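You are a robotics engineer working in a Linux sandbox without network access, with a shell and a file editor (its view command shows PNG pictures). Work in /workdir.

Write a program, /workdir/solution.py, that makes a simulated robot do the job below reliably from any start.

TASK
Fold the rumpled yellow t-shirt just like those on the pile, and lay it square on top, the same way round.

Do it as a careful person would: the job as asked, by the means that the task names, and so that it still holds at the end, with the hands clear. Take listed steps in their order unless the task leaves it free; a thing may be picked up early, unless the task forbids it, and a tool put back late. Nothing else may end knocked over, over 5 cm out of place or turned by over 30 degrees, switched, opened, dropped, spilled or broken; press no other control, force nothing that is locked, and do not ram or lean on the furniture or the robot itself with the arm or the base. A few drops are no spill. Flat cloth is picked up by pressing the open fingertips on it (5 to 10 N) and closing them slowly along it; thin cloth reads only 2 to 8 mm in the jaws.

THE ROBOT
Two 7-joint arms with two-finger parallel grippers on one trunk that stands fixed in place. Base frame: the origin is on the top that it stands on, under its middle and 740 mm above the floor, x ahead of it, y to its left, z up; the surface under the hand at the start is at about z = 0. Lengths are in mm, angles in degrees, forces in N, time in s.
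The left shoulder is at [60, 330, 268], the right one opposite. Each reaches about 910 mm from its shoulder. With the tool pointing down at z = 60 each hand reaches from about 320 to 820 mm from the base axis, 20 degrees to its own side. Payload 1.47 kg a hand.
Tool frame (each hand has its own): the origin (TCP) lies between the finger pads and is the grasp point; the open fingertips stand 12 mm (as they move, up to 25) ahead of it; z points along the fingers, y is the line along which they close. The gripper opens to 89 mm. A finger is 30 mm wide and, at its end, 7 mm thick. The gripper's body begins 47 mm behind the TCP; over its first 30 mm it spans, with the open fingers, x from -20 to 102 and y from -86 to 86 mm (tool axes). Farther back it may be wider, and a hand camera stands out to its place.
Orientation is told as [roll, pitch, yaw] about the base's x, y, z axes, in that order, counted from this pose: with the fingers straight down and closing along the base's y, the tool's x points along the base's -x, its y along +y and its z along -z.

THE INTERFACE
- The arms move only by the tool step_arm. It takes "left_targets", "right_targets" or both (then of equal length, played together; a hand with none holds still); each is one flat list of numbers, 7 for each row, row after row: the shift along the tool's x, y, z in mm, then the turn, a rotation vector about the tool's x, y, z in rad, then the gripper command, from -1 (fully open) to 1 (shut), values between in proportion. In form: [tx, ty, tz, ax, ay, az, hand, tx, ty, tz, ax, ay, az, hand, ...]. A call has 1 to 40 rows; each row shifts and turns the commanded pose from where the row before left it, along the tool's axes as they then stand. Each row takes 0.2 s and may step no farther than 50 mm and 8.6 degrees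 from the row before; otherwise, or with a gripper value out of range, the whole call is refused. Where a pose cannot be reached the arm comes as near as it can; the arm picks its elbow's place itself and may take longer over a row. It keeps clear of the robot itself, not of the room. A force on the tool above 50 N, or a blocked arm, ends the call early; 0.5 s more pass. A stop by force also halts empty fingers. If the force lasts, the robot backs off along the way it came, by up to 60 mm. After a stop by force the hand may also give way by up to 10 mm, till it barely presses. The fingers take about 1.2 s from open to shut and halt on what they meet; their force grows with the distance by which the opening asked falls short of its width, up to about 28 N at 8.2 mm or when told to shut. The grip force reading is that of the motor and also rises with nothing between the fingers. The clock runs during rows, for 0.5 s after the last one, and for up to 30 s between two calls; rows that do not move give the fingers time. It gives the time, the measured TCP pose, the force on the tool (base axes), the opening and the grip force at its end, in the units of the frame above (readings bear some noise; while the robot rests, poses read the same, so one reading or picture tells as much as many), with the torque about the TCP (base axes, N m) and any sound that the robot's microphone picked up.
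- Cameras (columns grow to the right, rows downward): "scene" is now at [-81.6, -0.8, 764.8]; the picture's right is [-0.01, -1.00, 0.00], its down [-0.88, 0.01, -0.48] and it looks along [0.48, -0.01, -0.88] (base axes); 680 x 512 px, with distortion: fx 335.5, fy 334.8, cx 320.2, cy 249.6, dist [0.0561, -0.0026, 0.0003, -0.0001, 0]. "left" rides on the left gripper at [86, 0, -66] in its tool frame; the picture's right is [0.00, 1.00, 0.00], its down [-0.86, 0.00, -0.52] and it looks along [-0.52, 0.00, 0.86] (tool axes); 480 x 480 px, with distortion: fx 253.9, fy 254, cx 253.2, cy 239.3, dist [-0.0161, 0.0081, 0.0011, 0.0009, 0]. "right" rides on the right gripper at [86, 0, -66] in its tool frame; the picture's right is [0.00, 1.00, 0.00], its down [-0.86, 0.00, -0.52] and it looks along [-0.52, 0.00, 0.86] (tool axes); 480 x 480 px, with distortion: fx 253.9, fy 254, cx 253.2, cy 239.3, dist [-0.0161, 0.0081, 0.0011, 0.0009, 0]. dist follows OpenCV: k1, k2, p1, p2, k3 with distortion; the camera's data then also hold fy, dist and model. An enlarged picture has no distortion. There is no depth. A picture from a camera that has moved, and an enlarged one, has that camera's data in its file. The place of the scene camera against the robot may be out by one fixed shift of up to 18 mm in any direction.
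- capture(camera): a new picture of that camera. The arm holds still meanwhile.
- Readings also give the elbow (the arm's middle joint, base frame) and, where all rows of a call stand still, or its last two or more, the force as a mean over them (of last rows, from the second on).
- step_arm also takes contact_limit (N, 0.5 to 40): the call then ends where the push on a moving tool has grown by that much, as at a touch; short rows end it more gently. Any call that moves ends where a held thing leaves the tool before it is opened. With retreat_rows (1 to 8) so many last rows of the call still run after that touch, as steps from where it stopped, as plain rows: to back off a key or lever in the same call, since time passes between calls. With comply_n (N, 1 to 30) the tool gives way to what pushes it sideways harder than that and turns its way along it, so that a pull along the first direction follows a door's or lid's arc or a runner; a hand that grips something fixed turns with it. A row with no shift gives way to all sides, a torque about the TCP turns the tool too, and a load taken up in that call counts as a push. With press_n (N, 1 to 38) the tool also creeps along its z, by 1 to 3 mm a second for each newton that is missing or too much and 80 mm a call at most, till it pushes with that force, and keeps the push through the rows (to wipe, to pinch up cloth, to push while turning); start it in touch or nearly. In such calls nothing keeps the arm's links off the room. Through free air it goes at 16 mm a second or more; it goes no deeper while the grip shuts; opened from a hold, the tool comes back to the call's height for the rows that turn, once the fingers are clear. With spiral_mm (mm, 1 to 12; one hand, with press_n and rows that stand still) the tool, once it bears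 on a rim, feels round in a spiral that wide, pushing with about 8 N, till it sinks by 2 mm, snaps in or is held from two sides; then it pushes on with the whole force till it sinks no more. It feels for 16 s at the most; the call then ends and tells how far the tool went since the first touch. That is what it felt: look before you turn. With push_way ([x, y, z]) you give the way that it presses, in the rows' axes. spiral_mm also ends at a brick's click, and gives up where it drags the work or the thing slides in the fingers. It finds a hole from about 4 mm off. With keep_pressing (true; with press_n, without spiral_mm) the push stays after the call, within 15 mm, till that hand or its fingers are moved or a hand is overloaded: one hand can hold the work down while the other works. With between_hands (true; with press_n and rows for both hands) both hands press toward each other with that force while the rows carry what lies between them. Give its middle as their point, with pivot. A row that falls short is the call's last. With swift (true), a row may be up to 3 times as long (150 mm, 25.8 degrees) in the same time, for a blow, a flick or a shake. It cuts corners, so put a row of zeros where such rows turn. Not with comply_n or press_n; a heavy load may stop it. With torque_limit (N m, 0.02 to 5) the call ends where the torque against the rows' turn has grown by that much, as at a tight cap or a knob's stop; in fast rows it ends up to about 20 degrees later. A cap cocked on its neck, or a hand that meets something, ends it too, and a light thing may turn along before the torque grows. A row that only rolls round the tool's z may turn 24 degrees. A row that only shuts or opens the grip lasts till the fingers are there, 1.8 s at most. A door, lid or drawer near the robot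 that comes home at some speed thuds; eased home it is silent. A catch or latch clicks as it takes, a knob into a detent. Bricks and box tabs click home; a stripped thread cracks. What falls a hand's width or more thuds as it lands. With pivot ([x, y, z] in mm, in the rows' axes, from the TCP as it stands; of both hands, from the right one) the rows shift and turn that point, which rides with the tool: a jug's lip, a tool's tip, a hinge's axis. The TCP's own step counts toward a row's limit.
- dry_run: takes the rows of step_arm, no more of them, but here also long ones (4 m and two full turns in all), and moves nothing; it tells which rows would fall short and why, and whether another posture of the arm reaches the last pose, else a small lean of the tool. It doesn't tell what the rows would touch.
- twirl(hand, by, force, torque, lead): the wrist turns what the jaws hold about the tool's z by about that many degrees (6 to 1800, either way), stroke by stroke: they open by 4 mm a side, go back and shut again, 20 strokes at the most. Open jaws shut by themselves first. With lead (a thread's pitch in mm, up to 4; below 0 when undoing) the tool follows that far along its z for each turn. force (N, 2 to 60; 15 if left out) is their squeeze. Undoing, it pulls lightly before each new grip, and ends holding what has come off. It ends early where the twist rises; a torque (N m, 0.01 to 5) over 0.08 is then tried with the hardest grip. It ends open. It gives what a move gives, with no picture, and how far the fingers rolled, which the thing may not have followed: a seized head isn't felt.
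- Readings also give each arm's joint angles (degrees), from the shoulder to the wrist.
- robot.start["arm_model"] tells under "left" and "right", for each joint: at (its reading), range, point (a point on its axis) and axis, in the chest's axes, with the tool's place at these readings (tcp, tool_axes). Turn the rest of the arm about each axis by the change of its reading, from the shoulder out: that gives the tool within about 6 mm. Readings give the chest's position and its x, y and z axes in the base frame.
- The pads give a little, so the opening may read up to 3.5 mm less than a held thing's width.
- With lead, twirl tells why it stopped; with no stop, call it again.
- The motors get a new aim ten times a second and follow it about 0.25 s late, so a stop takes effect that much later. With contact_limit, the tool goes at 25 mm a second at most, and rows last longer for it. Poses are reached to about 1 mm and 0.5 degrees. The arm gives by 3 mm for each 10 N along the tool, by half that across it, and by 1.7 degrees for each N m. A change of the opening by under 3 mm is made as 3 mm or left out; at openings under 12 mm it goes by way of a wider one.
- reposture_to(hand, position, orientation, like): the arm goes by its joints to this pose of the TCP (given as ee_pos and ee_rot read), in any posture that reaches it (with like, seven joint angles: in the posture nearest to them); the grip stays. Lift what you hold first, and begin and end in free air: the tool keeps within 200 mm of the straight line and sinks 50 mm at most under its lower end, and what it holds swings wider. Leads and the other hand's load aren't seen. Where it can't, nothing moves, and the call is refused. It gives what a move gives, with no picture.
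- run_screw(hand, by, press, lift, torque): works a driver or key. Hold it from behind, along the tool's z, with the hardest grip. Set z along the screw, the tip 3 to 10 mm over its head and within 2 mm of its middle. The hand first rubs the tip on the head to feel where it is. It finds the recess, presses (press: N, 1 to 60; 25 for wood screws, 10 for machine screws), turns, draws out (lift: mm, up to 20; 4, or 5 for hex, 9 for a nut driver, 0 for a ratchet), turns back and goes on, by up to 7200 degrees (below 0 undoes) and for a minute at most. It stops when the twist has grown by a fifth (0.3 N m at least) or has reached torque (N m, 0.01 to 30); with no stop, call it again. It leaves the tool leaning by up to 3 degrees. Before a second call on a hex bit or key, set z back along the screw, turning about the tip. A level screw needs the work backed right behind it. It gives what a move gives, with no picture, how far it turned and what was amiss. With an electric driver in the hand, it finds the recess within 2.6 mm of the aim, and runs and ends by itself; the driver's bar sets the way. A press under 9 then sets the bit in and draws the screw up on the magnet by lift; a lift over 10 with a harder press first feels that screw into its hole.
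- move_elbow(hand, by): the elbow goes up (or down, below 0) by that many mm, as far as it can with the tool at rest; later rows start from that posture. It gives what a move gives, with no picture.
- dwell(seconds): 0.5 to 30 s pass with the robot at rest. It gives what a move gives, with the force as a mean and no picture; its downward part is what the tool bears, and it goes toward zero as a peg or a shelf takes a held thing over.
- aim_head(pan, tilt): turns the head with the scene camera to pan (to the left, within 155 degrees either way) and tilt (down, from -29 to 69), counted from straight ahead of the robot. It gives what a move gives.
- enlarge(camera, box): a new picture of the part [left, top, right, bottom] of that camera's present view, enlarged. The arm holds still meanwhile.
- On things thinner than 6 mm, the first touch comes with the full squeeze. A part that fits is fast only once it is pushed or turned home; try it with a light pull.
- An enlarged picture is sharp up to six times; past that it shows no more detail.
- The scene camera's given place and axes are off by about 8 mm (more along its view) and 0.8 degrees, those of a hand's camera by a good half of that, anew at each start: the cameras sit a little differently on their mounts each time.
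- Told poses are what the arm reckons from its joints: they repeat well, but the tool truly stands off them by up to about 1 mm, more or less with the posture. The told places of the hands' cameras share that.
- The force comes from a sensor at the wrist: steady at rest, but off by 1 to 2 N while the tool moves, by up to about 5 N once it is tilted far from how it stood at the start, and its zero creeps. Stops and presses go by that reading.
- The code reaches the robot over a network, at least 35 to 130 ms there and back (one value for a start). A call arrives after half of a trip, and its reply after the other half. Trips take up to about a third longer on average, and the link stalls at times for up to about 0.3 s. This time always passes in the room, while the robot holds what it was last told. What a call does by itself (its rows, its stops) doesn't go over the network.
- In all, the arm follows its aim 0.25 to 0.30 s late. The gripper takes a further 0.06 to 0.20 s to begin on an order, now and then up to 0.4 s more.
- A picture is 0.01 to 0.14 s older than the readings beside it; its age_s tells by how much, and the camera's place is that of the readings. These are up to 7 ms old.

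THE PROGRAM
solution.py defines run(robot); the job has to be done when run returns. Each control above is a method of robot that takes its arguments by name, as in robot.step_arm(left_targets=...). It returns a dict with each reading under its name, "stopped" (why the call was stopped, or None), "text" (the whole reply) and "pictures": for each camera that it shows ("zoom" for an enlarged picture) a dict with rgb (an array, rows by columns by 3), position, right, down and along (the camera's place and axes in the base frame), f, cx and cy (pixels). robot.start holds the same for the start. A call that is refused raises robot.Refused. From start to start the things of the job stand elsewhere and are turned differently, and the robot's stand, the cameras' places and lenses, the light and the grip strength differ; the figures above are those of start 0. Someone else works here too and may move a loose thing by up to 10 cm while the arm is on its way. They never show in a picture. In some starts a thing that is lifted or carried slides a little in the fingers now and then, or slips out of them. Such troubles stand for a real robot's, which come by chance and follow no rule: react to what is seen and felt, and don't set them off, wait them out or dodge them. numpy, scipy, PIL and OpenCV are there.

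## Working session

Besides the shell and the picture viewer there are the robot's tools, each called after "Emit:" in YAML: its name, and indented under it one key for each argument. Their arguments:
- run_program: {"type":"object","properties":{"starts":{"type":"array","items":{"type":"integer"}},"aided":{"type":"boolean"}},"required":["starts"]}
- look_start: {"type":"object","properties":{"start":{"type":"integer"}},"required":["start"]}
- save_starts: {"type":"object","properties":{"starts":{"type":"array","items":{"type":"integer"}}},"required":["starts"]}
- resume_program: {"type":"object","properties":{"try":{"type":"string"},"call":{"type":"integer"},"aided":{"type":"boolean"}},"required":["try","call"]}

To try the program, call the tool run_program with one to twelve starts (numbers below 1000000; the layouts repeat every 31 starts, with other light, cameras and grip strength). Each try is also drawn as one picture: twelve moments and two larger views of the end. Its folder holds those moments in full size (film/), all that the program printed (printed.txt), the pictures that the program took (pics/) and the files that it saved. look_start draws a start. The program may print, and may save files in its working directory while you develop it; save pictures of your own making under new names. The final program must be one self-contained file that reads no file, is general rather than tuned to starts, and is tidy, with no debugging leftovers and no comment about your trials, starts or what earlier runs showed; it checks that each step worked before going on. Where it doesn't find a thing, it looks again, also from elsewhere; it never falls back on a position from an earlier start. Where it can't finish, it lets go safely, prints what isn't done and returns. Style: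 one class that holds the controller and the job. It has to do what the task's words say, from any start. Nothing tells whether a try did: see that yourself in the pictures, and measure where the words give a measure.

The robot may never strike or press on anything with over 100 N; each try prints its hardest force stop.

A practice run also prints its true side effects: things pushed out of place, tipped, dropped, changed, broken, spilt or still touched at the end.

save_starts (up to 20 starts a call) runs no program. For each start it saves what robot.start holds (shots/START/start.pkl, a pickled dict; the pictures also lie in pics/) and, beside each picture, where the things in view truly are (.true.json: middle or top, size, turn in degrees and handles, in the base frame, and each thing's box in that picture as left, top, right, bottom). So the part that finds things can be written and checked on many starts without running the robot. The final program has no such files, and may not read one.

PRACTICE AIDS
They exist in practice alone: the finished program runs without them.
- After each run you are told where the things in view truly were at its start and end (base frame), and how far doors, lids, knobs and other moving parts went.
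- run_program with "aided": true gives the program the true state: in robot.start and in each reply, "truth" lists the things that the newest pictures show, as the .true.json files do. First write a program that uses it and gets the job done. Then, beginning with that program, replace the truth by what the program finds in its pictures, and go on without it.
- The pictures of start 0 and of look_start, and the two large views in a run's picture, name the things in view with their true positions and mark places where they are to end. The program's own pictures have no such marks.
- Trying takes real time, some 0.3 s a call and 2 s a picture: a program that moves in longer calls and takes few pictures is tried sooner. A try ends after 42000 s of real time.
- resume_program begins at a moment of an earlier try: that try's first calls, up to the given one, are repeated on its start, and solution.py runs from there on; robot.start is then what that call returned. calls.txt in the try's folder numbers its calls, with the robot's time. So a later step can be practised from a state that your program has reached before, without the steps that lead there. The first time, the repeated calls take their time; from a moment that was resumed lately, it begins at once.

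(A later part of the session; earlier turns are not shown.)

```bash
cd /workdir/dev; sed -n 320,336p core.py; echo ------; cat job.py | head -290
```

```text
    def largest(mask):
        labels, count = ndimage.label(mask)
        return labels == 1 + np.argmax(np.bincount(labels.ravel(), minlength=2)[1:]) if count else mask

    def find_fingertips(self, hand, picture):
        """The pixel at which the end of the shut, black fingers shows, or None."""
        position, turn = self.measured(hand)
        across, ahead = np.meshgrid(np.arange(-75.0, 76), np.arange(-75.0, 76), indexing="ij")
        frame = turn.as_matrix()
        points = position + across[..., None] * frame[:, 0] + (ahead + TIP)[..., None] * frame[:, 2]
        light = np.log(self.resample(picture, points).max(-1).astype(np.float32) + 25)
        u, v = np.meshgrid(np.arange(-24, 25), np.arange(-26, 11), indexing="ij")
        finger = np.clip(np.maximum(np.abs(u) - 15, v) + 0.5, 0, 1).astype(np.float32)
        match = cv2.matchTemplate(light, finger, cv2.TM_CCOEFF_NORMED)
        row, column = np.unravel_index(np.argmax(match), match.shape)
        self.note("fingertip", hand, match.max(), row + 24 - 75, column + 26 - 75)
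        if match.max() < 0.75:
------

    def look(self, around=None):
        """Masks of the shirt and its daisy, from a picture that takes in the given points of the table."""
        if around is None:
            around = self.grid[self.see_shirt(self.capture())[0]]
        around = np.asarray(around, float).reshape(-1, 2)
        if len(around):
            around = self.hull(around)
            picture = self.zoom(at_height(around[:, None] + 90 * unit(np.arange(0, 360, 45)), 0.0))
            cloth, daisy = self.see_shirt(picture)
            self.note("look", picture)
            if cloth.sum() * CELL ** 2 > 12000:
                return cloth, daisy
        raise Lost("the shirt is not in sight")

    def locate_pile(self):
        """Find the pile, also after it has been moved. Returns whether it is in sight."""
        rough = self.find_pile(self.capture(), PILE_TOP) if self.pile is None else self.pile
        if rough is None:
            return False
        picture = self.zoom(at_height(rough[:2] + 260 * unit(np.arange(0, 360, 45)), PILE_TOP))
        pile = self.find_pile(picture, PILE_TOP)
        self.note("pile picture", picture)
        if pile is None:
            return False
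        self.pile = pile
        if self.room is None or length(pile[:2] - rough[:2]) > 8:
            self.map_room()
        return True

    # -------------------------------------------------------------- planning

    def map_room(self):
        """Maps of how much room there is for cloth and for each hand, on the table and high above it."""
        footprint = placed(FOLDED_OUTLINE * PILE_SIZE, self.pile[:2], self.pile[2])
        from_pile = -self.inside_by(self.fill(footprint))
        from_post = length(self.grid - [30, 0])
        radius = {hand: length(self.grid - SHOULDER[hand]) for hand in HANDS}
        self.clear = np.minimum.reduce([from_pile - 20, from_post - 70, radius["left"] - 80, radius["right"] - 80,
                                        self.grid[..., 0] - 60])
        self.room = np.minimum.reduce([self.clear, self.table + 5, -self.inside_by(self.pile_shadow(4.0, 10))])
        for hand in HANDS:
            robot = np.minimum.reduce([radius[OTHER[hand]] - 210, from_post - 135, radius[hand] - 150,
                                       0.6 * (790 - radius[hand]), self.grid[..., 0] - 100])
            self.aloft[hand] = robot
            self.ease[hand] = np.minimum.reduce([robot, from_pile - 55, self.table - 15])
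        self.stage = self.place_to_drape(450, 300)

    def best_place(self, directions, margins):
        """The frame [x, y, direction] that leaves the most room, and what its lack of room costs.

        margins(at) lists the margins, where at(map, points) is the map's least value at points of the frame.
        """
        origins = self.grid[100:420:6, 160:641:6].reshape(-1, 2)
        best = None
        for direction in directions:
            def at(plan, points):
                cells = np.round((placed(points, origins[:, None], direction) - PLAN_CORNER) / CELL).astype(int)
                return plan[np.clip(cells[..., 0], 0, PLAN_SHAPE[0] - 1), np.clip(cells[..., 1], 0, PLAN_SHAPE[1] - 1)].min(-1)

            values = np.array(margins(at))
            cost = (np.maximum(45 - values, 0) ** 2 + 6 * np.minimum(values, 0) ** 2).sum(0)
            cost += 0.01 * origins[:, 1] ** 2 + 0.5 * wrap(direction - np.median(directions)) ** 2
            i = np.argmin(cost)
            if best is None or cost[i] < best[1]:
                best = np.r_[origins[i], direction], cost[i], values[:, i]
        self.note("place", best[0], round(best[1]), best[2].round())
        return best[:2]

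    def place_to_draw(self, hand):
        """Where one hand can drag the hanging shirt out, from the frame's origin along its direction."""
        return self.best_place(90 * SIDE[hand] + np.arange(-45, 46, 15), lambda at: [
            at(self.room, [[x, y] for x in (-30, 100, 250) for y in (-110, 110)]),
            at(self.aloft[hand], [[0, 0]]) - 90, at(self.aloft[hand], [[330, 0]]) - 60,
            at(self.ease[OTHER[hand]], [[60, -60], [60, 60]]) - 40])[0]

    def place_to_drape(self, width, drop):
        """Where the hands can lay the stretched shirt out ahead of themselves."""
        side = width / 2
        return self.best_place(np.arange(-40, 41, 10), lambda at: [
            at(self.room, [[x, y] for x in (0, 0.4 * drop, 0.8 * drop) for y in (-side, 0, side)] + [[drop, 0]]),
            *(at(self.ease[hand], [[0, side * SIDE[hand]]]) - 20 for hand in HANDS),
            *(at(self.ease[hand], [[drop - 20, 0]]) for hand in HANDS),
            *(at(self.aloft[hand], [[drop + 50, side * SIDE[hand]]]) for hand in HANDS)])[0]

    def place_to_fold(self, collar_far):
        """Where the flat shirt can be laid and folded, with its collar towards or away from the robot."""
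        def margins(at):
            values = [at(self.room, rim_points(SHIRT, 70)[0]), at(self.room, SHIRT),
                      at(self.clear, [[470, t] for t in (-190, -90, 0, 90, 190)]) + 20]
            for hand in HANDS:
                side = SIDE[hand] if collar_far else -SIDE[hand]
                values += [at(self.ease[hand], [[14, 145 * side], [14, 80 * side], [395, 80 * side]]),
                           at(self.aloft[hand], [[SHIRT_DROP + 20, 145 * side]]),
                           np.maximum(*(np.minimum(at(self.ease[near], [[14, 145 * side], [14, 60 * side]]),
                                                   at(self.ease[OTHER[near]], [[335, 235 * side], [335, -20 * side]]))
                                        for near in HANDS))]
            return values + [at(self.ease[self.carrier()], [[CROSS_CREASE, 0]])]

        return self.best_place((0 if collar_far else 180) + np.arange(-48, 49, 8), margins)

    def carrier(self):
        """The hand that reaches both ends of the pile best."""
        ends = placed([[-95, 0], [135, 0]], self.pile[:2], self.pile[2])
        return min(HANDS, key=lambda hand: length(ends - SHOULDER[hand]).max())

    # -------------------------------------------------------------- handling

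    def headings(self, hand, point, direction):
        """The headings at which the jaws close across direction and both fingertips meet the table."""
        arm = bearing(point - SHOULDER[hand])
        lean = length(self.reach_lean(hand, np.r_[point, TIP, 0, 0, 0]))
        slack = np.degrees(np.arcsin(min(1, 5 / max(lean, 1))))
        twists = wrap(direction - arm + np.array([0, 180]))
        twists += np.clip(wrap(2 * twists) / 2, -slack, slack) - wrap(2 * twists) / 2
        return [arm + twist for twist in twists if abs(twist) < TWIST + 12]

    def facing(self, hand, point, direction, start=None):
        """The heading, reached by the shorter turn, at which the held corner points in direction."""
        heading = (self.pose[hand] if start is None else start)[3]
        arm = bearing(np.asarray(point) - SHOULDER[hand])
        return np.clip(heading + wrap(direction - self.outward[hand] - heading), arm - TWIST, arm + TWIST)

    def tip_pose(self, hand, point, height, heading, lean=(0, 0), opening=0):
        """The pose that brings the fingertips to a point and height."""
        pose = np.r_[point, height + TIP, heading, lean, opening]
        pose[:3] = np.r_[point, height] - TIP * self.attitude(hand, pose[None])[0].apply([0, 0, 1])
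        return pose

    def grips(self, hand, tip, direction, inset=20, leans=(0,)):
        """The poses in which a hand can pinch a corner that points in direction."""
        point = tip - inset * unit(direction)
        return [self.tip_pose(hand, point, 6 + 0.25 * abs(lean), heading, -lean * unit(direction), 50)
                for heading in self.headings(hand, point, direction) for lean in leans]

    def choose(self, options):
        """From each hand's possible paths, those that keep the arms apart and the wrists least wound."""
        def cost(paths):
            stages = [dict(zip(options, poses)) for poses in zip(*paths)]
            wound = max(abs(self.twist(hand, pose)) for stage in stages for hand, pose in stage.items())
            turned = max(abs(path[0][3] - self.pose[hand][3]) for hand, path in zip(options, paths))
            gap = min(self.clearance(stage) for stage in stages)
            reach = min(self.lookup(self.ease[hand], path[i][:2]) for hand, path in zip(options, paths) for i in (0, -1))
            return (0.3 * wound + 0.1 * turned + 4 * max(wound - TWIST, 0) + 5 * max(25 - gap, 0) + 4 * max(40 - reach, 0)
                    + sum(length(path[0][4:6]) for path in paths))

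        choices = [(cost(paths), dict(zip(options, paths))) for paths in itertools.product(*options.values())]
        return min(choices, key=lambda choice: choice[0])

    def pinch(self, poses, hover=110, sweep=(0, 0)):
        """Set the open fingertips on the cloth, press, and close them along it, shifting by sweep meanwhile."""
        paths = {}
        for hand, pose in poses.items():
            above = self.goal(hand, z=hover, start=pose)
            paths[hand] = [self.clear_of_cloth(hand, hover), above, self.goal(hand, z=pose[2] + 14, start=pose), pose]
        self.travel(paths, [60, 100, 36, 14])
        for _ in range(3):
            rows = {hand: [self.goal(hand, pose[:2] + (1 - share * self.pose[hand][6] / pose[6]) * np.array(sweep),
                                     opening=share * self.pose[hand][6]) for share in self.closing]
                    for hand, pose in poses.items()}
            if not self.move(rows, press_n=7):
                break
            for hand in poses:
                self.pose[hand][6] = self.reading[hand + "_gripper_width"]
        for hand in poses:
            self.pose[hand][6] = 0
        if not all(self.holds(hand) for hand in poses):
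            raise Lost("a pinch caught nothing")

    closing = (1, 0.75, 0.5, 0.25, 0, 0)

    def clear_of_cloth(self, hand, z):
        """The pose at which a hand is at least at height z, and no nearer to its arm's base than is safe there."""
        offset = self.pose[hand][:2] - SHOULDER[hand]
        point = SHOULDER[hand] + offset * max(1, 175 / length(offset))
        return self.goal(hand, point, max(z, self.pose[hand][2]))

    def check_hold(self, hands=HANDS):
        if not all(self.holds(hand) for hand in hands):
            raise Lost("the shirt slipped out of the fingers")

    def release(self, hands=HANDS, opening=45):
        self.move({hand: self.goal(hand, opening=opening) for hand in hands})

    def park(self, hands=HANDS):
        lifted = {hand: self.clear_of_cloth(hand, min(self.pose[hand][2] + 85, 230)) for hand in hands}
        self.move({hand: [lifted[hand], self.parked(hand)] for hand in hands}, [46, 110])

    def put_down(self):
        """Lay whatever is held on the free part of the table and take the hands away."""
        holding = [hand for hand in HANDS if self.holds(hand)]
        if any(self.pose[hand][2] > 90 for hand in holding):
            width = min(self.span(), 300) if len(holding) == 2 else 0
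            paths = {hand: [self.goal(hand, placed([x, SIDE[hand] * width / 2], self.stage[:2], self.stage[2]), z, lean=(0, 0))
                            for x, z in ((260, max(self.pose[hand][2], 330)), (60, 70))] for hand in holding}
            idle = [hand for hand in HANDS if hand not in holding]
            if idle:
                self.release(idle)
                self.park(idle)
            self.move(paths)
        self.release()
        self.park()

    # ------------------------------------------------------------- spreading

    def take_corners(self, corners):
        """Pinch a corner (tip, direction) with each given hand, so that it can be turned away from the other hand."""
        points = {hand: corners[hand][0] if hand in corners else self.pose[hand][:2] for hand in HANDS}
        options = {}
        for hand, (tip, direction) in corners.items():
            away = bearing(tip - points[OTHER[hand]]) if len(corners) == 2 or self.holds(OTHER[hand]) else direction
            turn = wrap(away - direction) + wrap(90 * SIDE[hand] - away)
            options[hand] = [[pose, self.goal(hand, [420, 150 * SIDE[hand]], 400, pose[3] + turn, (0, 0), start=pose)]
                             for pose in self.grips(hand, tip, direction, leans=(0, 20))]
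        cost, paths = self.choose(options)
        self.note("take", {hand: np.round(path[0]).tolist() for hand, path in paths.items()}, round(cost))
        for hand, path in paths.items():
            self.outward[hand] = corners[hand][1] - path[0][3]
        self.pinch({hand: path[0] for hand, path in paths.items()})

    def draw_out(self):
        """Hang the shirt from its sharpest tip, drag its lower end over the table and pinch that too."""
        liked = "right" if self.place_to_fold(True)[1] < self.place_to_fold(False)[1] + 1000 else "left"
        choices = [(angle + 0.5 * max(30 - self.lookup(self.ease[hand], tip), 0) + 15 * (hand != liked), hand, tip, direction)
                   for tip, direction, angle in self.tips(self.look()[0]) for hand in HANDS
                   if self.lookup(self.ease[hand], tip) > -45]
        if not choices:
            raise Lost("no corner of the shirt is within reach")
        _, hand, tip, direction = min(choices, key=lambda choice: choice[0])
        self.take_corners({hand: (tip, direction)})
        *start, way = self.place_to_draw(hand)
        top = self.goal(hand, start, 560, self.facing(hand, start, way), (0, 0))
        self.travel({hand: [self.clear_of_cloth(hand, 240), top]}, 60)
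        self.check_hold([hand])
        self.travel({hand: [self.goal(hand, placed([x, 0], start, way), z) for x, z in ((15, 490), (330, 250))]}, 36)
        self.check_hold([hand])
        cloth, _ = self.look(placed([[-60, -120], [-60, 120], [330, -120], [330, 120]], start, way))
        tip, direction, _ = min(self.tips(cloth), key=lambda tip: tip[0] @ unit(way) + 0.3 * tip[2])
        self.take_corners({OTHER[hand]: (tip, direction)})

    def pair(self, middle, z, line, width, splay=0, start=None):
        """Poses of both hands, width apart on a line that runs from the right hand to the left."""
        poses = {}
        for hand in HANDS:
            point, last = middle + SIDE[hand] * width / 2 * unit(line), start and start[hand]
            heading = self.facing(hand, point, line - 90 + SIDE[hand] * (90 + splay), last)
            poses[hand] = self.goal(hand, point, z, heading, (0, 0))
        return poses

    def span(self):
        return length(self.measured("left")[0] - self.measured("right")[0])

    def hold_up(self):
        """Lift the shirt by both hands and draw it taut. Returns how far it hangs and whether its daisy shows."""
        left, right = (self.pose[hand][:3] for hand in HANDS)
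        width = max(self.span() - 15, 200)
        first = np.r_[(left + right)[:2] / 2, 110, bearing(left - right)]
        middle, line = placed([200, 0], self.stage[:2], self.stage[2]), self.stage[2] + 90
        last = np.r_[middle, 520, first[3] + wrap(line - first[3])]
        stages = [{hand: self.clear_of_cloth(hand, 70) for hand in HANDS}]
        for share in (0.33, 0.67, 1):
            x, y, z, direction = first + share * (last - first)
            stages.append(self.pair(np.array([x, y]), z, direction, width, 0, stages[-1]))
        self.travel({hand: [poses[hand] for poses in stages] for hand in HANDS}, [46, 70, 80, 70])
        self.check_hold()
        self.move(self.pair(middle, 520, line, 560), 5, contact_limit=3)
        self.check_hold()
        drop, daisy = self.see_hanging(self.pose["left"][:3], self.pose["right"][:3])
        self.note("hanging", round(self.span()), drop, daisy)
        return drop, daisy > 600

    def lay(self, frame, line, drop, way, splay):
        """Drag the hanging shirt down over the table, so that it trails from the frame's origin along its direction."""
        width = self.span() - 8
        above = self.pair(placed([way, 0], frame[:2], frame[2]), max(drop + 70, 380), line, width)
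        ahead = self.pair(placed([way, 0], frame[:2], frame[2]), drop + 20, line, width, 0, above)
        near = self.pair(placed([35, 0], frame[:2], frame[2]), TIP + 24, line, width, splay, ahead)
        last = self.pair(frame[:2], TIP + 11, line, width, splay, near)
        self.travel({hand: [above[hand], ahead[hand], near[hand], last[hand]] for hand in HANDS}, [55, 40, 34, 20])
        self.check_hold()

    def drape(self, drop):
        """Lay the stretched shirt out. Returns its free corners by kind, and the hand that is nearer to the hem."""
        width, drop = self.span(), np.clip(drop, 240, 450)
        frame = self.place_to_drape(width, drop - 30)
        self.lay(frame, frame[2] + 90, drop, drop + 40, 20)
        cloth, _ = self.look(placed([[x, y] for x in (0, drop) for y in (-240, 240)], frame[:2], frame[2]))
        hidden = self.hidden()
        tips = [tip for tip in self.tips(cloth) if local(tip[0], frame[:2], frame[2])[0] > 90
                and not self.lookup(hidden, tip[0] + 10 * unit(tip[1]))]
```

```bash
cd /workdir/dev; sed -n 290,540p job.py; echo -----; cat exp.py log.py
```

```text
                and not self.lookup(hidden, tip[0] + 10 * unit(tip[1]))]
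        if not tips:
            raise Lost("no corner of the shirt lies free")
        guesses = [np.r_[placed(-corner, tip, a), a] for tip, direction, _ in tips[:6]
                   for _, corner, facing in CORNERS for a in direction - facing + np.arange(-18, 19, 6)]
        shirt, matched = self.match_shirt(cloth, guesses, (frame[:2], frame[2] + 180))
        free = {"hem": [], "sleeve": [], "cuff": []}
        for kind, corner, facing in CORNERS if matched > 180 else ():
            free[kind] += [tip[:2] for tip in tips if length(placed(corner, shirt[:2], shirt[2]) - tip[0]) < 30
                           and abs(wrap(shirt[2] + facing - tip[1])) < 35][:1]
        free["any"] = [max(tips, key=lambda tip: local(tip[0], frame[:2], frame[2])[0] - tip[2])[:2]]
        height = {hand: local(self.pose[hand][:2], shirt[:2], shirt[2])[0] for hand in HANDS}
        self.note("match", shirt.round(), round(matched), {k: len(v) for k, v in free.items()}, height)
        return free, min(HANDS, key=height.get)

    def take_hem(self):
        """Change grips on the crumpled shirt until each hand holds a corner of its hem."""
        on_hem = set()
        for _ in range(5):
            free, lower = self.drape(self.hold_up()[0])
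            hand = OTHER[next(iter(on_hem))] if on_hem else lower
            if len(free["hem"]) == 2:
                corners = dict(zip(HANDS, sorted(free["hem"], key=lambda corner: -corner[0][1])))
                on_hem = set(HANDS)
            elif free["hem"]:
                corners = {hand: free["hem"][0]}
                on_hem.add(hand)
            else:
                corners = {hand: (free["sleeve"] or free["any"])[0]}
            self.release(corners)
            self.take_corners(corners)
            if len(on_hem) == 2:
                return
        raise Lost("the shirt's hem did not come free")

    def lay_flat(self):
        """Lay the shirt, held by its hem, on its face. Returns its frame, its mask and whether it lies well."""
        drop, face_near = self.hold_up()
        if not (235 < self.span() < 350 and drop > 370):
            raise Lost("the hands do not hold the hem's corners")
        frame = self.place_to_fold(face_near)[0]
        start = placed([14, 0], frame[:2], frame[2])
        self.lay(np.r_[start, frame[2]], frame[2] + (90 if face_near else -90), SHIRT_DROP, SHIRT_DROP + 15,
                 40 if face_near else -40)
        self.release()
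        self.park()
        cloth, daisy = self.look(placed(SHIRT, frame[:2], frame[2]))
        guesses = [np.r_[placed([x, y], frame[:2], frame[2]), frame[2] + a]
                   for x in (-20, 0, 20) for y in (-20, 0, 20) for a in (-5, 0, 5)]
        shirt, matched = self.match_shirt(cloth, guesses)
        trunk = [[s, t] for s in range(12, 400, 12) for t in range(-110, 111, 10)]
        covered = self.lookup(cloth, placed(trunk, shirt[:2], shirt[2])).mean()
        self.note("flat", shirt.round(), round(matched), round(covered, 3), daisy.sum() * CELL ** 2)
        return shirt, cloth, covered > 0.96 and matched > 700 and daisy.sum() * CELL ** 2 < 1500

    def spread(self):
        """Get the shirt to lie flat on its face. Returns its frame and its mask."""
        self.draw_out()
        self.take_hem()
        for _ in range(2):
            shirt, cloth, well = self.lay_flat()
            if well:
                return shirt, cloth
            corners = sorted((self.corner(cloth, shirt, [0, 159 * side], 135 * side) for side in (1, -1)),
                             key=lambda corner: -corner[0][1])
            self.take_corners(dict(zip(HANDS, corners)))
        raise Lost("the shirt does not lie flat")

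    # --------------------------------------------------------------- folding

    def corner(self, cloth, shirt, near, facing, reach=70):
        """The point of the cloth, close to a point of the shirt's frame, that lies farthest in a direction."""
        points = local(self.outline(cloth), shirt[:2], shirt[2])
        score = points @ unit(facing) - 2 * np.maximum(length(points - near) - reach, 0)
        return placed(points[score > score.max() - 3].mean(0), shirt[:2], shirt[2]), shirt[2] + facing

    def flap(self, hand, grip, point, way, radius, short, lean, floor=20, aside=0):
        """The path on which a hand turns cloth over, from point along way, about a crease that is radius away."""
        path = [grip]
        for along, height, share in ((0.4, 0.55, 0.3), (0.95, 0.8, 0.6), (1.5, 0.55, 0.9), (2, 0, 1)):
            place = point + along * (radius - short / 2) * unit(way)
            tilt = (1 - share) * grip[4:6] + share * (aside - lean * unit(way))
            path.append(self.tip_pose(hand, place, max(height * (radius - short / 2), floor), grip[3], tilt))
        return path

    def turn_over(self, paths):
        self.pinch({hand: path[0] for hand, path in paths.items()})
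        self.travel({hand: path[1:] for hand, path in paths.items()}, 30)
        self.check_hold(paths)
        self.release(paths, 40)
        self.park(paths)

    def fold_side(self, shirt, cloth, side):
        """Turn one side of the shirt over its back, by the hem's corner and the sleeve."""
        way = shirt[2] - 90 * side
        corners = [self.corner(cloth, shirt, [0, 159 * side], 135 * side),
                   self.corner(cloth, shirt, [320, 220 * side], 75 * side, 110)]
        plans = []
        for order in (HANDS, HANDS[::-1]):
            options = {}
            for hand, (tip, direction) in zip(order, corners):
                point = tip - 20 * unit(direction)
                radius = side * local(point, shirt[:2], shirt[2])[1] - SIDE_CREASE
                options[hand] = [self.flap(hand, grip, point, way, radius, 16, lean)
                                 for grip in self.grips(hand, tip, direction) for lean in (20,)]
            plans.append(self.choose(options))
        cost, paths = min(plans, key=lambda plan: plan[0])
        self.note("side", side, round(cost), [local(c[0], shirt[:2], shirt[2]).round() for c in corners])
        self.turn_over(paths)

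    def edges(self, cloth, shirt, stations):
        """The cloth's right and left edges at each distance from the hem."""
        across = np.arange(-300, 301.0)
        inside = self.lookup(cloth, placed(np.stack(np.meshgrid(stations, across, indexing="ij"), -1), shirt[:2], shirt[2])) > 0.5
        return across[inside.argmax(1)], across[::-1][inside[:, ::-1].argmax(1)]

    def fold_sides(self, shirt, cloth):
        """Fold both sides in. Returns the frame and the width of the strip."""
        for side in (1, -1):
            self.fold_side(shirt, cloth, side)
            cloth, _ = self.look(placed(SHIRT, shirt[:2], shirt[2]))
            stations = np.arange(30.0, 391, 30)
            right, left = self.edges(cloth, shirt, stations)
            self.note("edges", right, left)
        slope, offset = np.polyfit(stations, (left + right) / 2, 1)
        strip = np.r_[placed([0, offset], shirt[:2], shirt[2]), shirt[2] + np.degrees(slope)]
        points = local(self.grid[cloth], strip[:2], strip[2])
        strip[:2] = placed([np.percentile(points[:, 0], 1.5) - 6, 0], strip[:2], strip[2])
        self.note("strip", strip.round(1), "length", np.ptp(points[:, 0]), "width", left - right)
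        return strip, cloth

    def fold_in_half(self, strip, cloth):
        """Turn the strip's hem over onto its shoulders."""
        crease = np.percentile(local(self.grid[cloth], strip[:2], strip[2])[:, 0], 99.8) - (PILE_SIZE[0] - 8)
        options = {}
        for hand in HANDS:
            side = SIDE[hand] if abs(wrap(strip[2])) < 90 else -SIDE[hand]
            tip, direction = self.corner(cloth, strip, [0, SIDE_CREASE * side], 135 * side)
            outward = side * unit(strip[2] + 90)
            if self.half == "A":
                point = tip - 20 * unit(direction)
                grips = self.grips(hand, tip, direction, leans=(22,))
            else:
                heading = strip[2] + side * (90 if self.half == "B" else 45)
                point = tip - 16 * outward + (12 if self.half == "B" else 16) * unit(strip[2])
                grips = [self.tip_pose(hand, point, 10, h, -14 * unit(heading), 44) for h in self.headings(hand, point, heading)]
            radius = crease - local(point, strip[:2], strip[2])[0]
            options[hand] = [self.flap(hand, grip, point, strip[2], radius, 24, 30, 28, -(20 if self.half == "A" else 14) * outward)
                             for grip in grips]
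        cost, paths = self.choose(options)
        self.note("half", round(cost), radius)
        self.turn_over(paths)
        return self.measure_bundle(strip)

    def measure_bundle(self, frame):
        """The middle and direction of the folded shirt on the table, and its length and width."""
        cloth, _ = self.look(placed([[s, t] for s in (200, 450) for t in (-110, 110)], frame[:2], frame[2]))
        points = self.grid[cloth]
        direction = min(frame[2] + np.arange(-20, 21), key=lambda a: np.ptp(np.percentile(
            local(points, 0, a), [2, 98], axis=0), axis=0).prod())
        low, high = np.percentile(local(points, 0, direction), [1, 99], axis=0)
        bundle = np.r_[placed((low + high) / 2, 0, direction), direction]
        self.note("bundle", bundle.round(1), (high - low).round())
        return bundle, high - low

    # -------------------------------------------------------------- stacking

    def stack(self, bundle, size):
        """Lift the bundle by its fold, turn its face up and draw it onto the pile."""
        if not self.locate_pile():
            raise GiveUp("the pile is no longer in sight")
        hand = self.carrier()
        point = placed([-size[0] / 2 + self.bite, 0], bundle[:2], bundle[2])
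        top = self.pile[3] + 8
        start = placed([PILE_SIZE[0] / 2 + 30, 0], self.pile[:2], self.pile[2])
        end = placed([-PILE_SIZE[0] / 2 + 14, 0], self.pile[:2], self.pile[2])
        options = []
        for heading in self.headings(hand, point, bundle[2] + self.across):
            grip = self.tip_pose(hand, point, 20, heading, self.tilt * unit(bundle[2]), 60)
            for turn in wrap(self.pile[2] - bundle[2] - 180) + np.array([-360, 0, 360]):
                lean = self.end_lean * unit(self.pile[2])
                options.append([grip, self.tip_pose(hand, point + 60 * unit(bundle[2]), 120, heading),
                                self.tip_pose(hand, point + 110 * unit(bundle[2]), 270, heading),
                                self.tip_pose(hand, start, top + size[0] + 50, heading + turn),
                                self.tip_pose(hand, start, top + size[0] - 10, heading + turn),
                                self.tip_pose(hand, (start + end) / 2, top + size[0] / 2, heading + turn, lean / 2),
                                self.tip_pose(hand, end, top + 14, heading + turn, lean)])
        cost, paths = self.choose({hand: options})
        path = paths[hand]
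        self.note("stack", hand, round(cost), np.round(path))
        self.closing = (1, 1, 1, 1, 0.8, 0.6, 0.4, 0.2, 0, 0, 0)
        self.pinch({hand: path[0]}, sweep=self.sweep * unit(bundle[2]))
        self.travel({hand: path[1:3]}, 36)
        self.check_hold([hand])
        self.zoom(at_height(path[2][:2] + 200 * unit(np.arange(0, 360, 45)), np.array([0, 300] * 4)))
        self.travel({hand: [self.goal(hand, z=path[3][2]), path[3]]}, 46)
        self.check_hold([hand])
        self.zoom(at_height(start + 200 * unit(np.arange(0, 360, 45)), np.array([0, 300] * 4)))
        self.travel({hand: path[4:]}, 22)
        self.check_hold([hand])
        self.zoom(at_height(self.pile[:2] + 220 * unit(np.arange(0, 360, 45)), top))
        self.release([hand], 55)
        self.park([hand])
        picture = self.zoom(at_height(self.pile[:2] + 220 * unit(np.arange(0, 360, 45)), top))
        self.note("pile picture", picture)
        self.note("laid", self.find_pile(picture, self.pile[3] + 20), self.pile)

    bite = 16
    tilt = 8
    across = 90
    sweep = 0
    half = 'B'
    end_lean = 36

    # ------------------------------------------------------------------- job

    def prepare(self):
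        for hand in HANDS:
            self.set_posture(hand)
        self.reading = self.robot.aim_head(pan=0, tilt=52)
        self.capture()
        self.calibrate()
        self.move({hand: self.parked(hand) for hand in HANDS}, 100)
        self.find_table(self.capture())
        if not self.locate_pile():
            raise GiveUp("the pile is not in sight")

    def work(self):
        self.prepare()
        for _ in range(self.attempts):
            try:
                strip, cloth = self.fold_sides(*self.spread())
                self.stack(*self.fold_in_half(strip, cloth))
                return
            except Lost as trouble:
                print(f"Starting over: {trouble}.")
                self.put_down()
        raise GiveUp("the shirt could not be folded")

    attempts = 3

    def run(self):
        try:
            self.work()
        except GiveUp as reason:
            print(f"The shirt is not folded on the pile: {reason}.")
-----


PILES=np.array([[280, -265], [518, -266], [302, -238], [302, -350], [274, -212], [318, -359], [515, -295], [328, -267], [305, 484], [390, -361], [645, 103], [331, 433], [261, -313], [280, -408], [367, -277], [303, 436], [301, -444], [391, 372], [320, -341], [280, -205], [373, -374], [396, -252], [283, -331], [379, 208], [321, -415], [331, -249], [293, -505], [380, -116], [403, -310], [399, -183], [367, -325]])
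ORDER=[13,16,15,22,30,25,8,2,7,23,4,18]
class Exp(Logged):
    attempts=2
    limit=270
    def prepare(s):
        super().prepare()
        k=int(np.argmin(length(PILES-s.pile[:2]))); k=ORDER.index(k) if k in ORDER else k
        s.half='BAC'[k%3]
        s.bite,s.sweep,s.across,s.tilt=[(-3,25,90,8),(10,25,90,8),(16,0,90,8),(16,0,0,0)][k%4]
        print('variant',k,s.half,s.bite,s.sweep,s.across)
def run(robot):
    import traceback
    try: Exp(robot).run()
    except Timeout: print('TIMEOUT')
    except Exception: print(traceback.format_exc())


import time,builtins,pickle
_log=open('log.txt','w')
def print(*a,**k):
    builtins.print(*a,file=_log,**k); _log.flush()
class Timeout(Exception): pass
class Logged(ShirtFolder):
    shots=0
    limit=300
    def truth(s):
        T=s.reading.get('truth') or []
        T=[x for x in T if x['name']=='daisy t-shirt']
        return T[0] if T else None
    def note(s,*w):
        if w[0]=='move':
            L=s.reading
            print(f"t={L['clock']} {w[2] or ''} rows={len(next(iter(w[1].values())))} {'STOP '+L['stopped'][:90] if L['stopped'] else ''}")
            for h,p in w[1].items():
                print('    ',h[0],np.round(p[-1]).astype(int).tolist(),'at',L[h+'_ee_pos'],'miss',round(s.miss[h],1),'F',L[h+'_wrist_force'],'w',L[h+'_gripper_width'],L[h+'_finger_force'],'q',np.round(L[h+'_joint angles']).astype(int).tolist())
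            if L['clock']>s.limit: raise Timeout()
        elif w[0]=='zoom':
            t=s.truth()
            print('zoom',(t.get('own_corners'),t.get('neck'),t.get('lies_open')) if t else '')
        elif w[0] in('look','pile picture'):
            s.shots+=1; name=f"{'L' if w[0]=='look' else 'P'}{s.shots:02d}"; print('dump',name); s.dump(name,pic=w[1])
        else: print(*w)
    def dump(s,name,**k):
        pickle.dump(dict(k,err=s.camera_error,wood=s.wood,pile=s.pile,pose=dict(s.pose),truth=s.truth(),reading={a:b for a,b in s.reading.items() if a!='pictures'},scene={a:(b if a!='rgb' else b[:,:,:1]*0) for a,b in s.scene.items()},table=s.table.astype('f2')),open(name+'.pkl','wb'))
```

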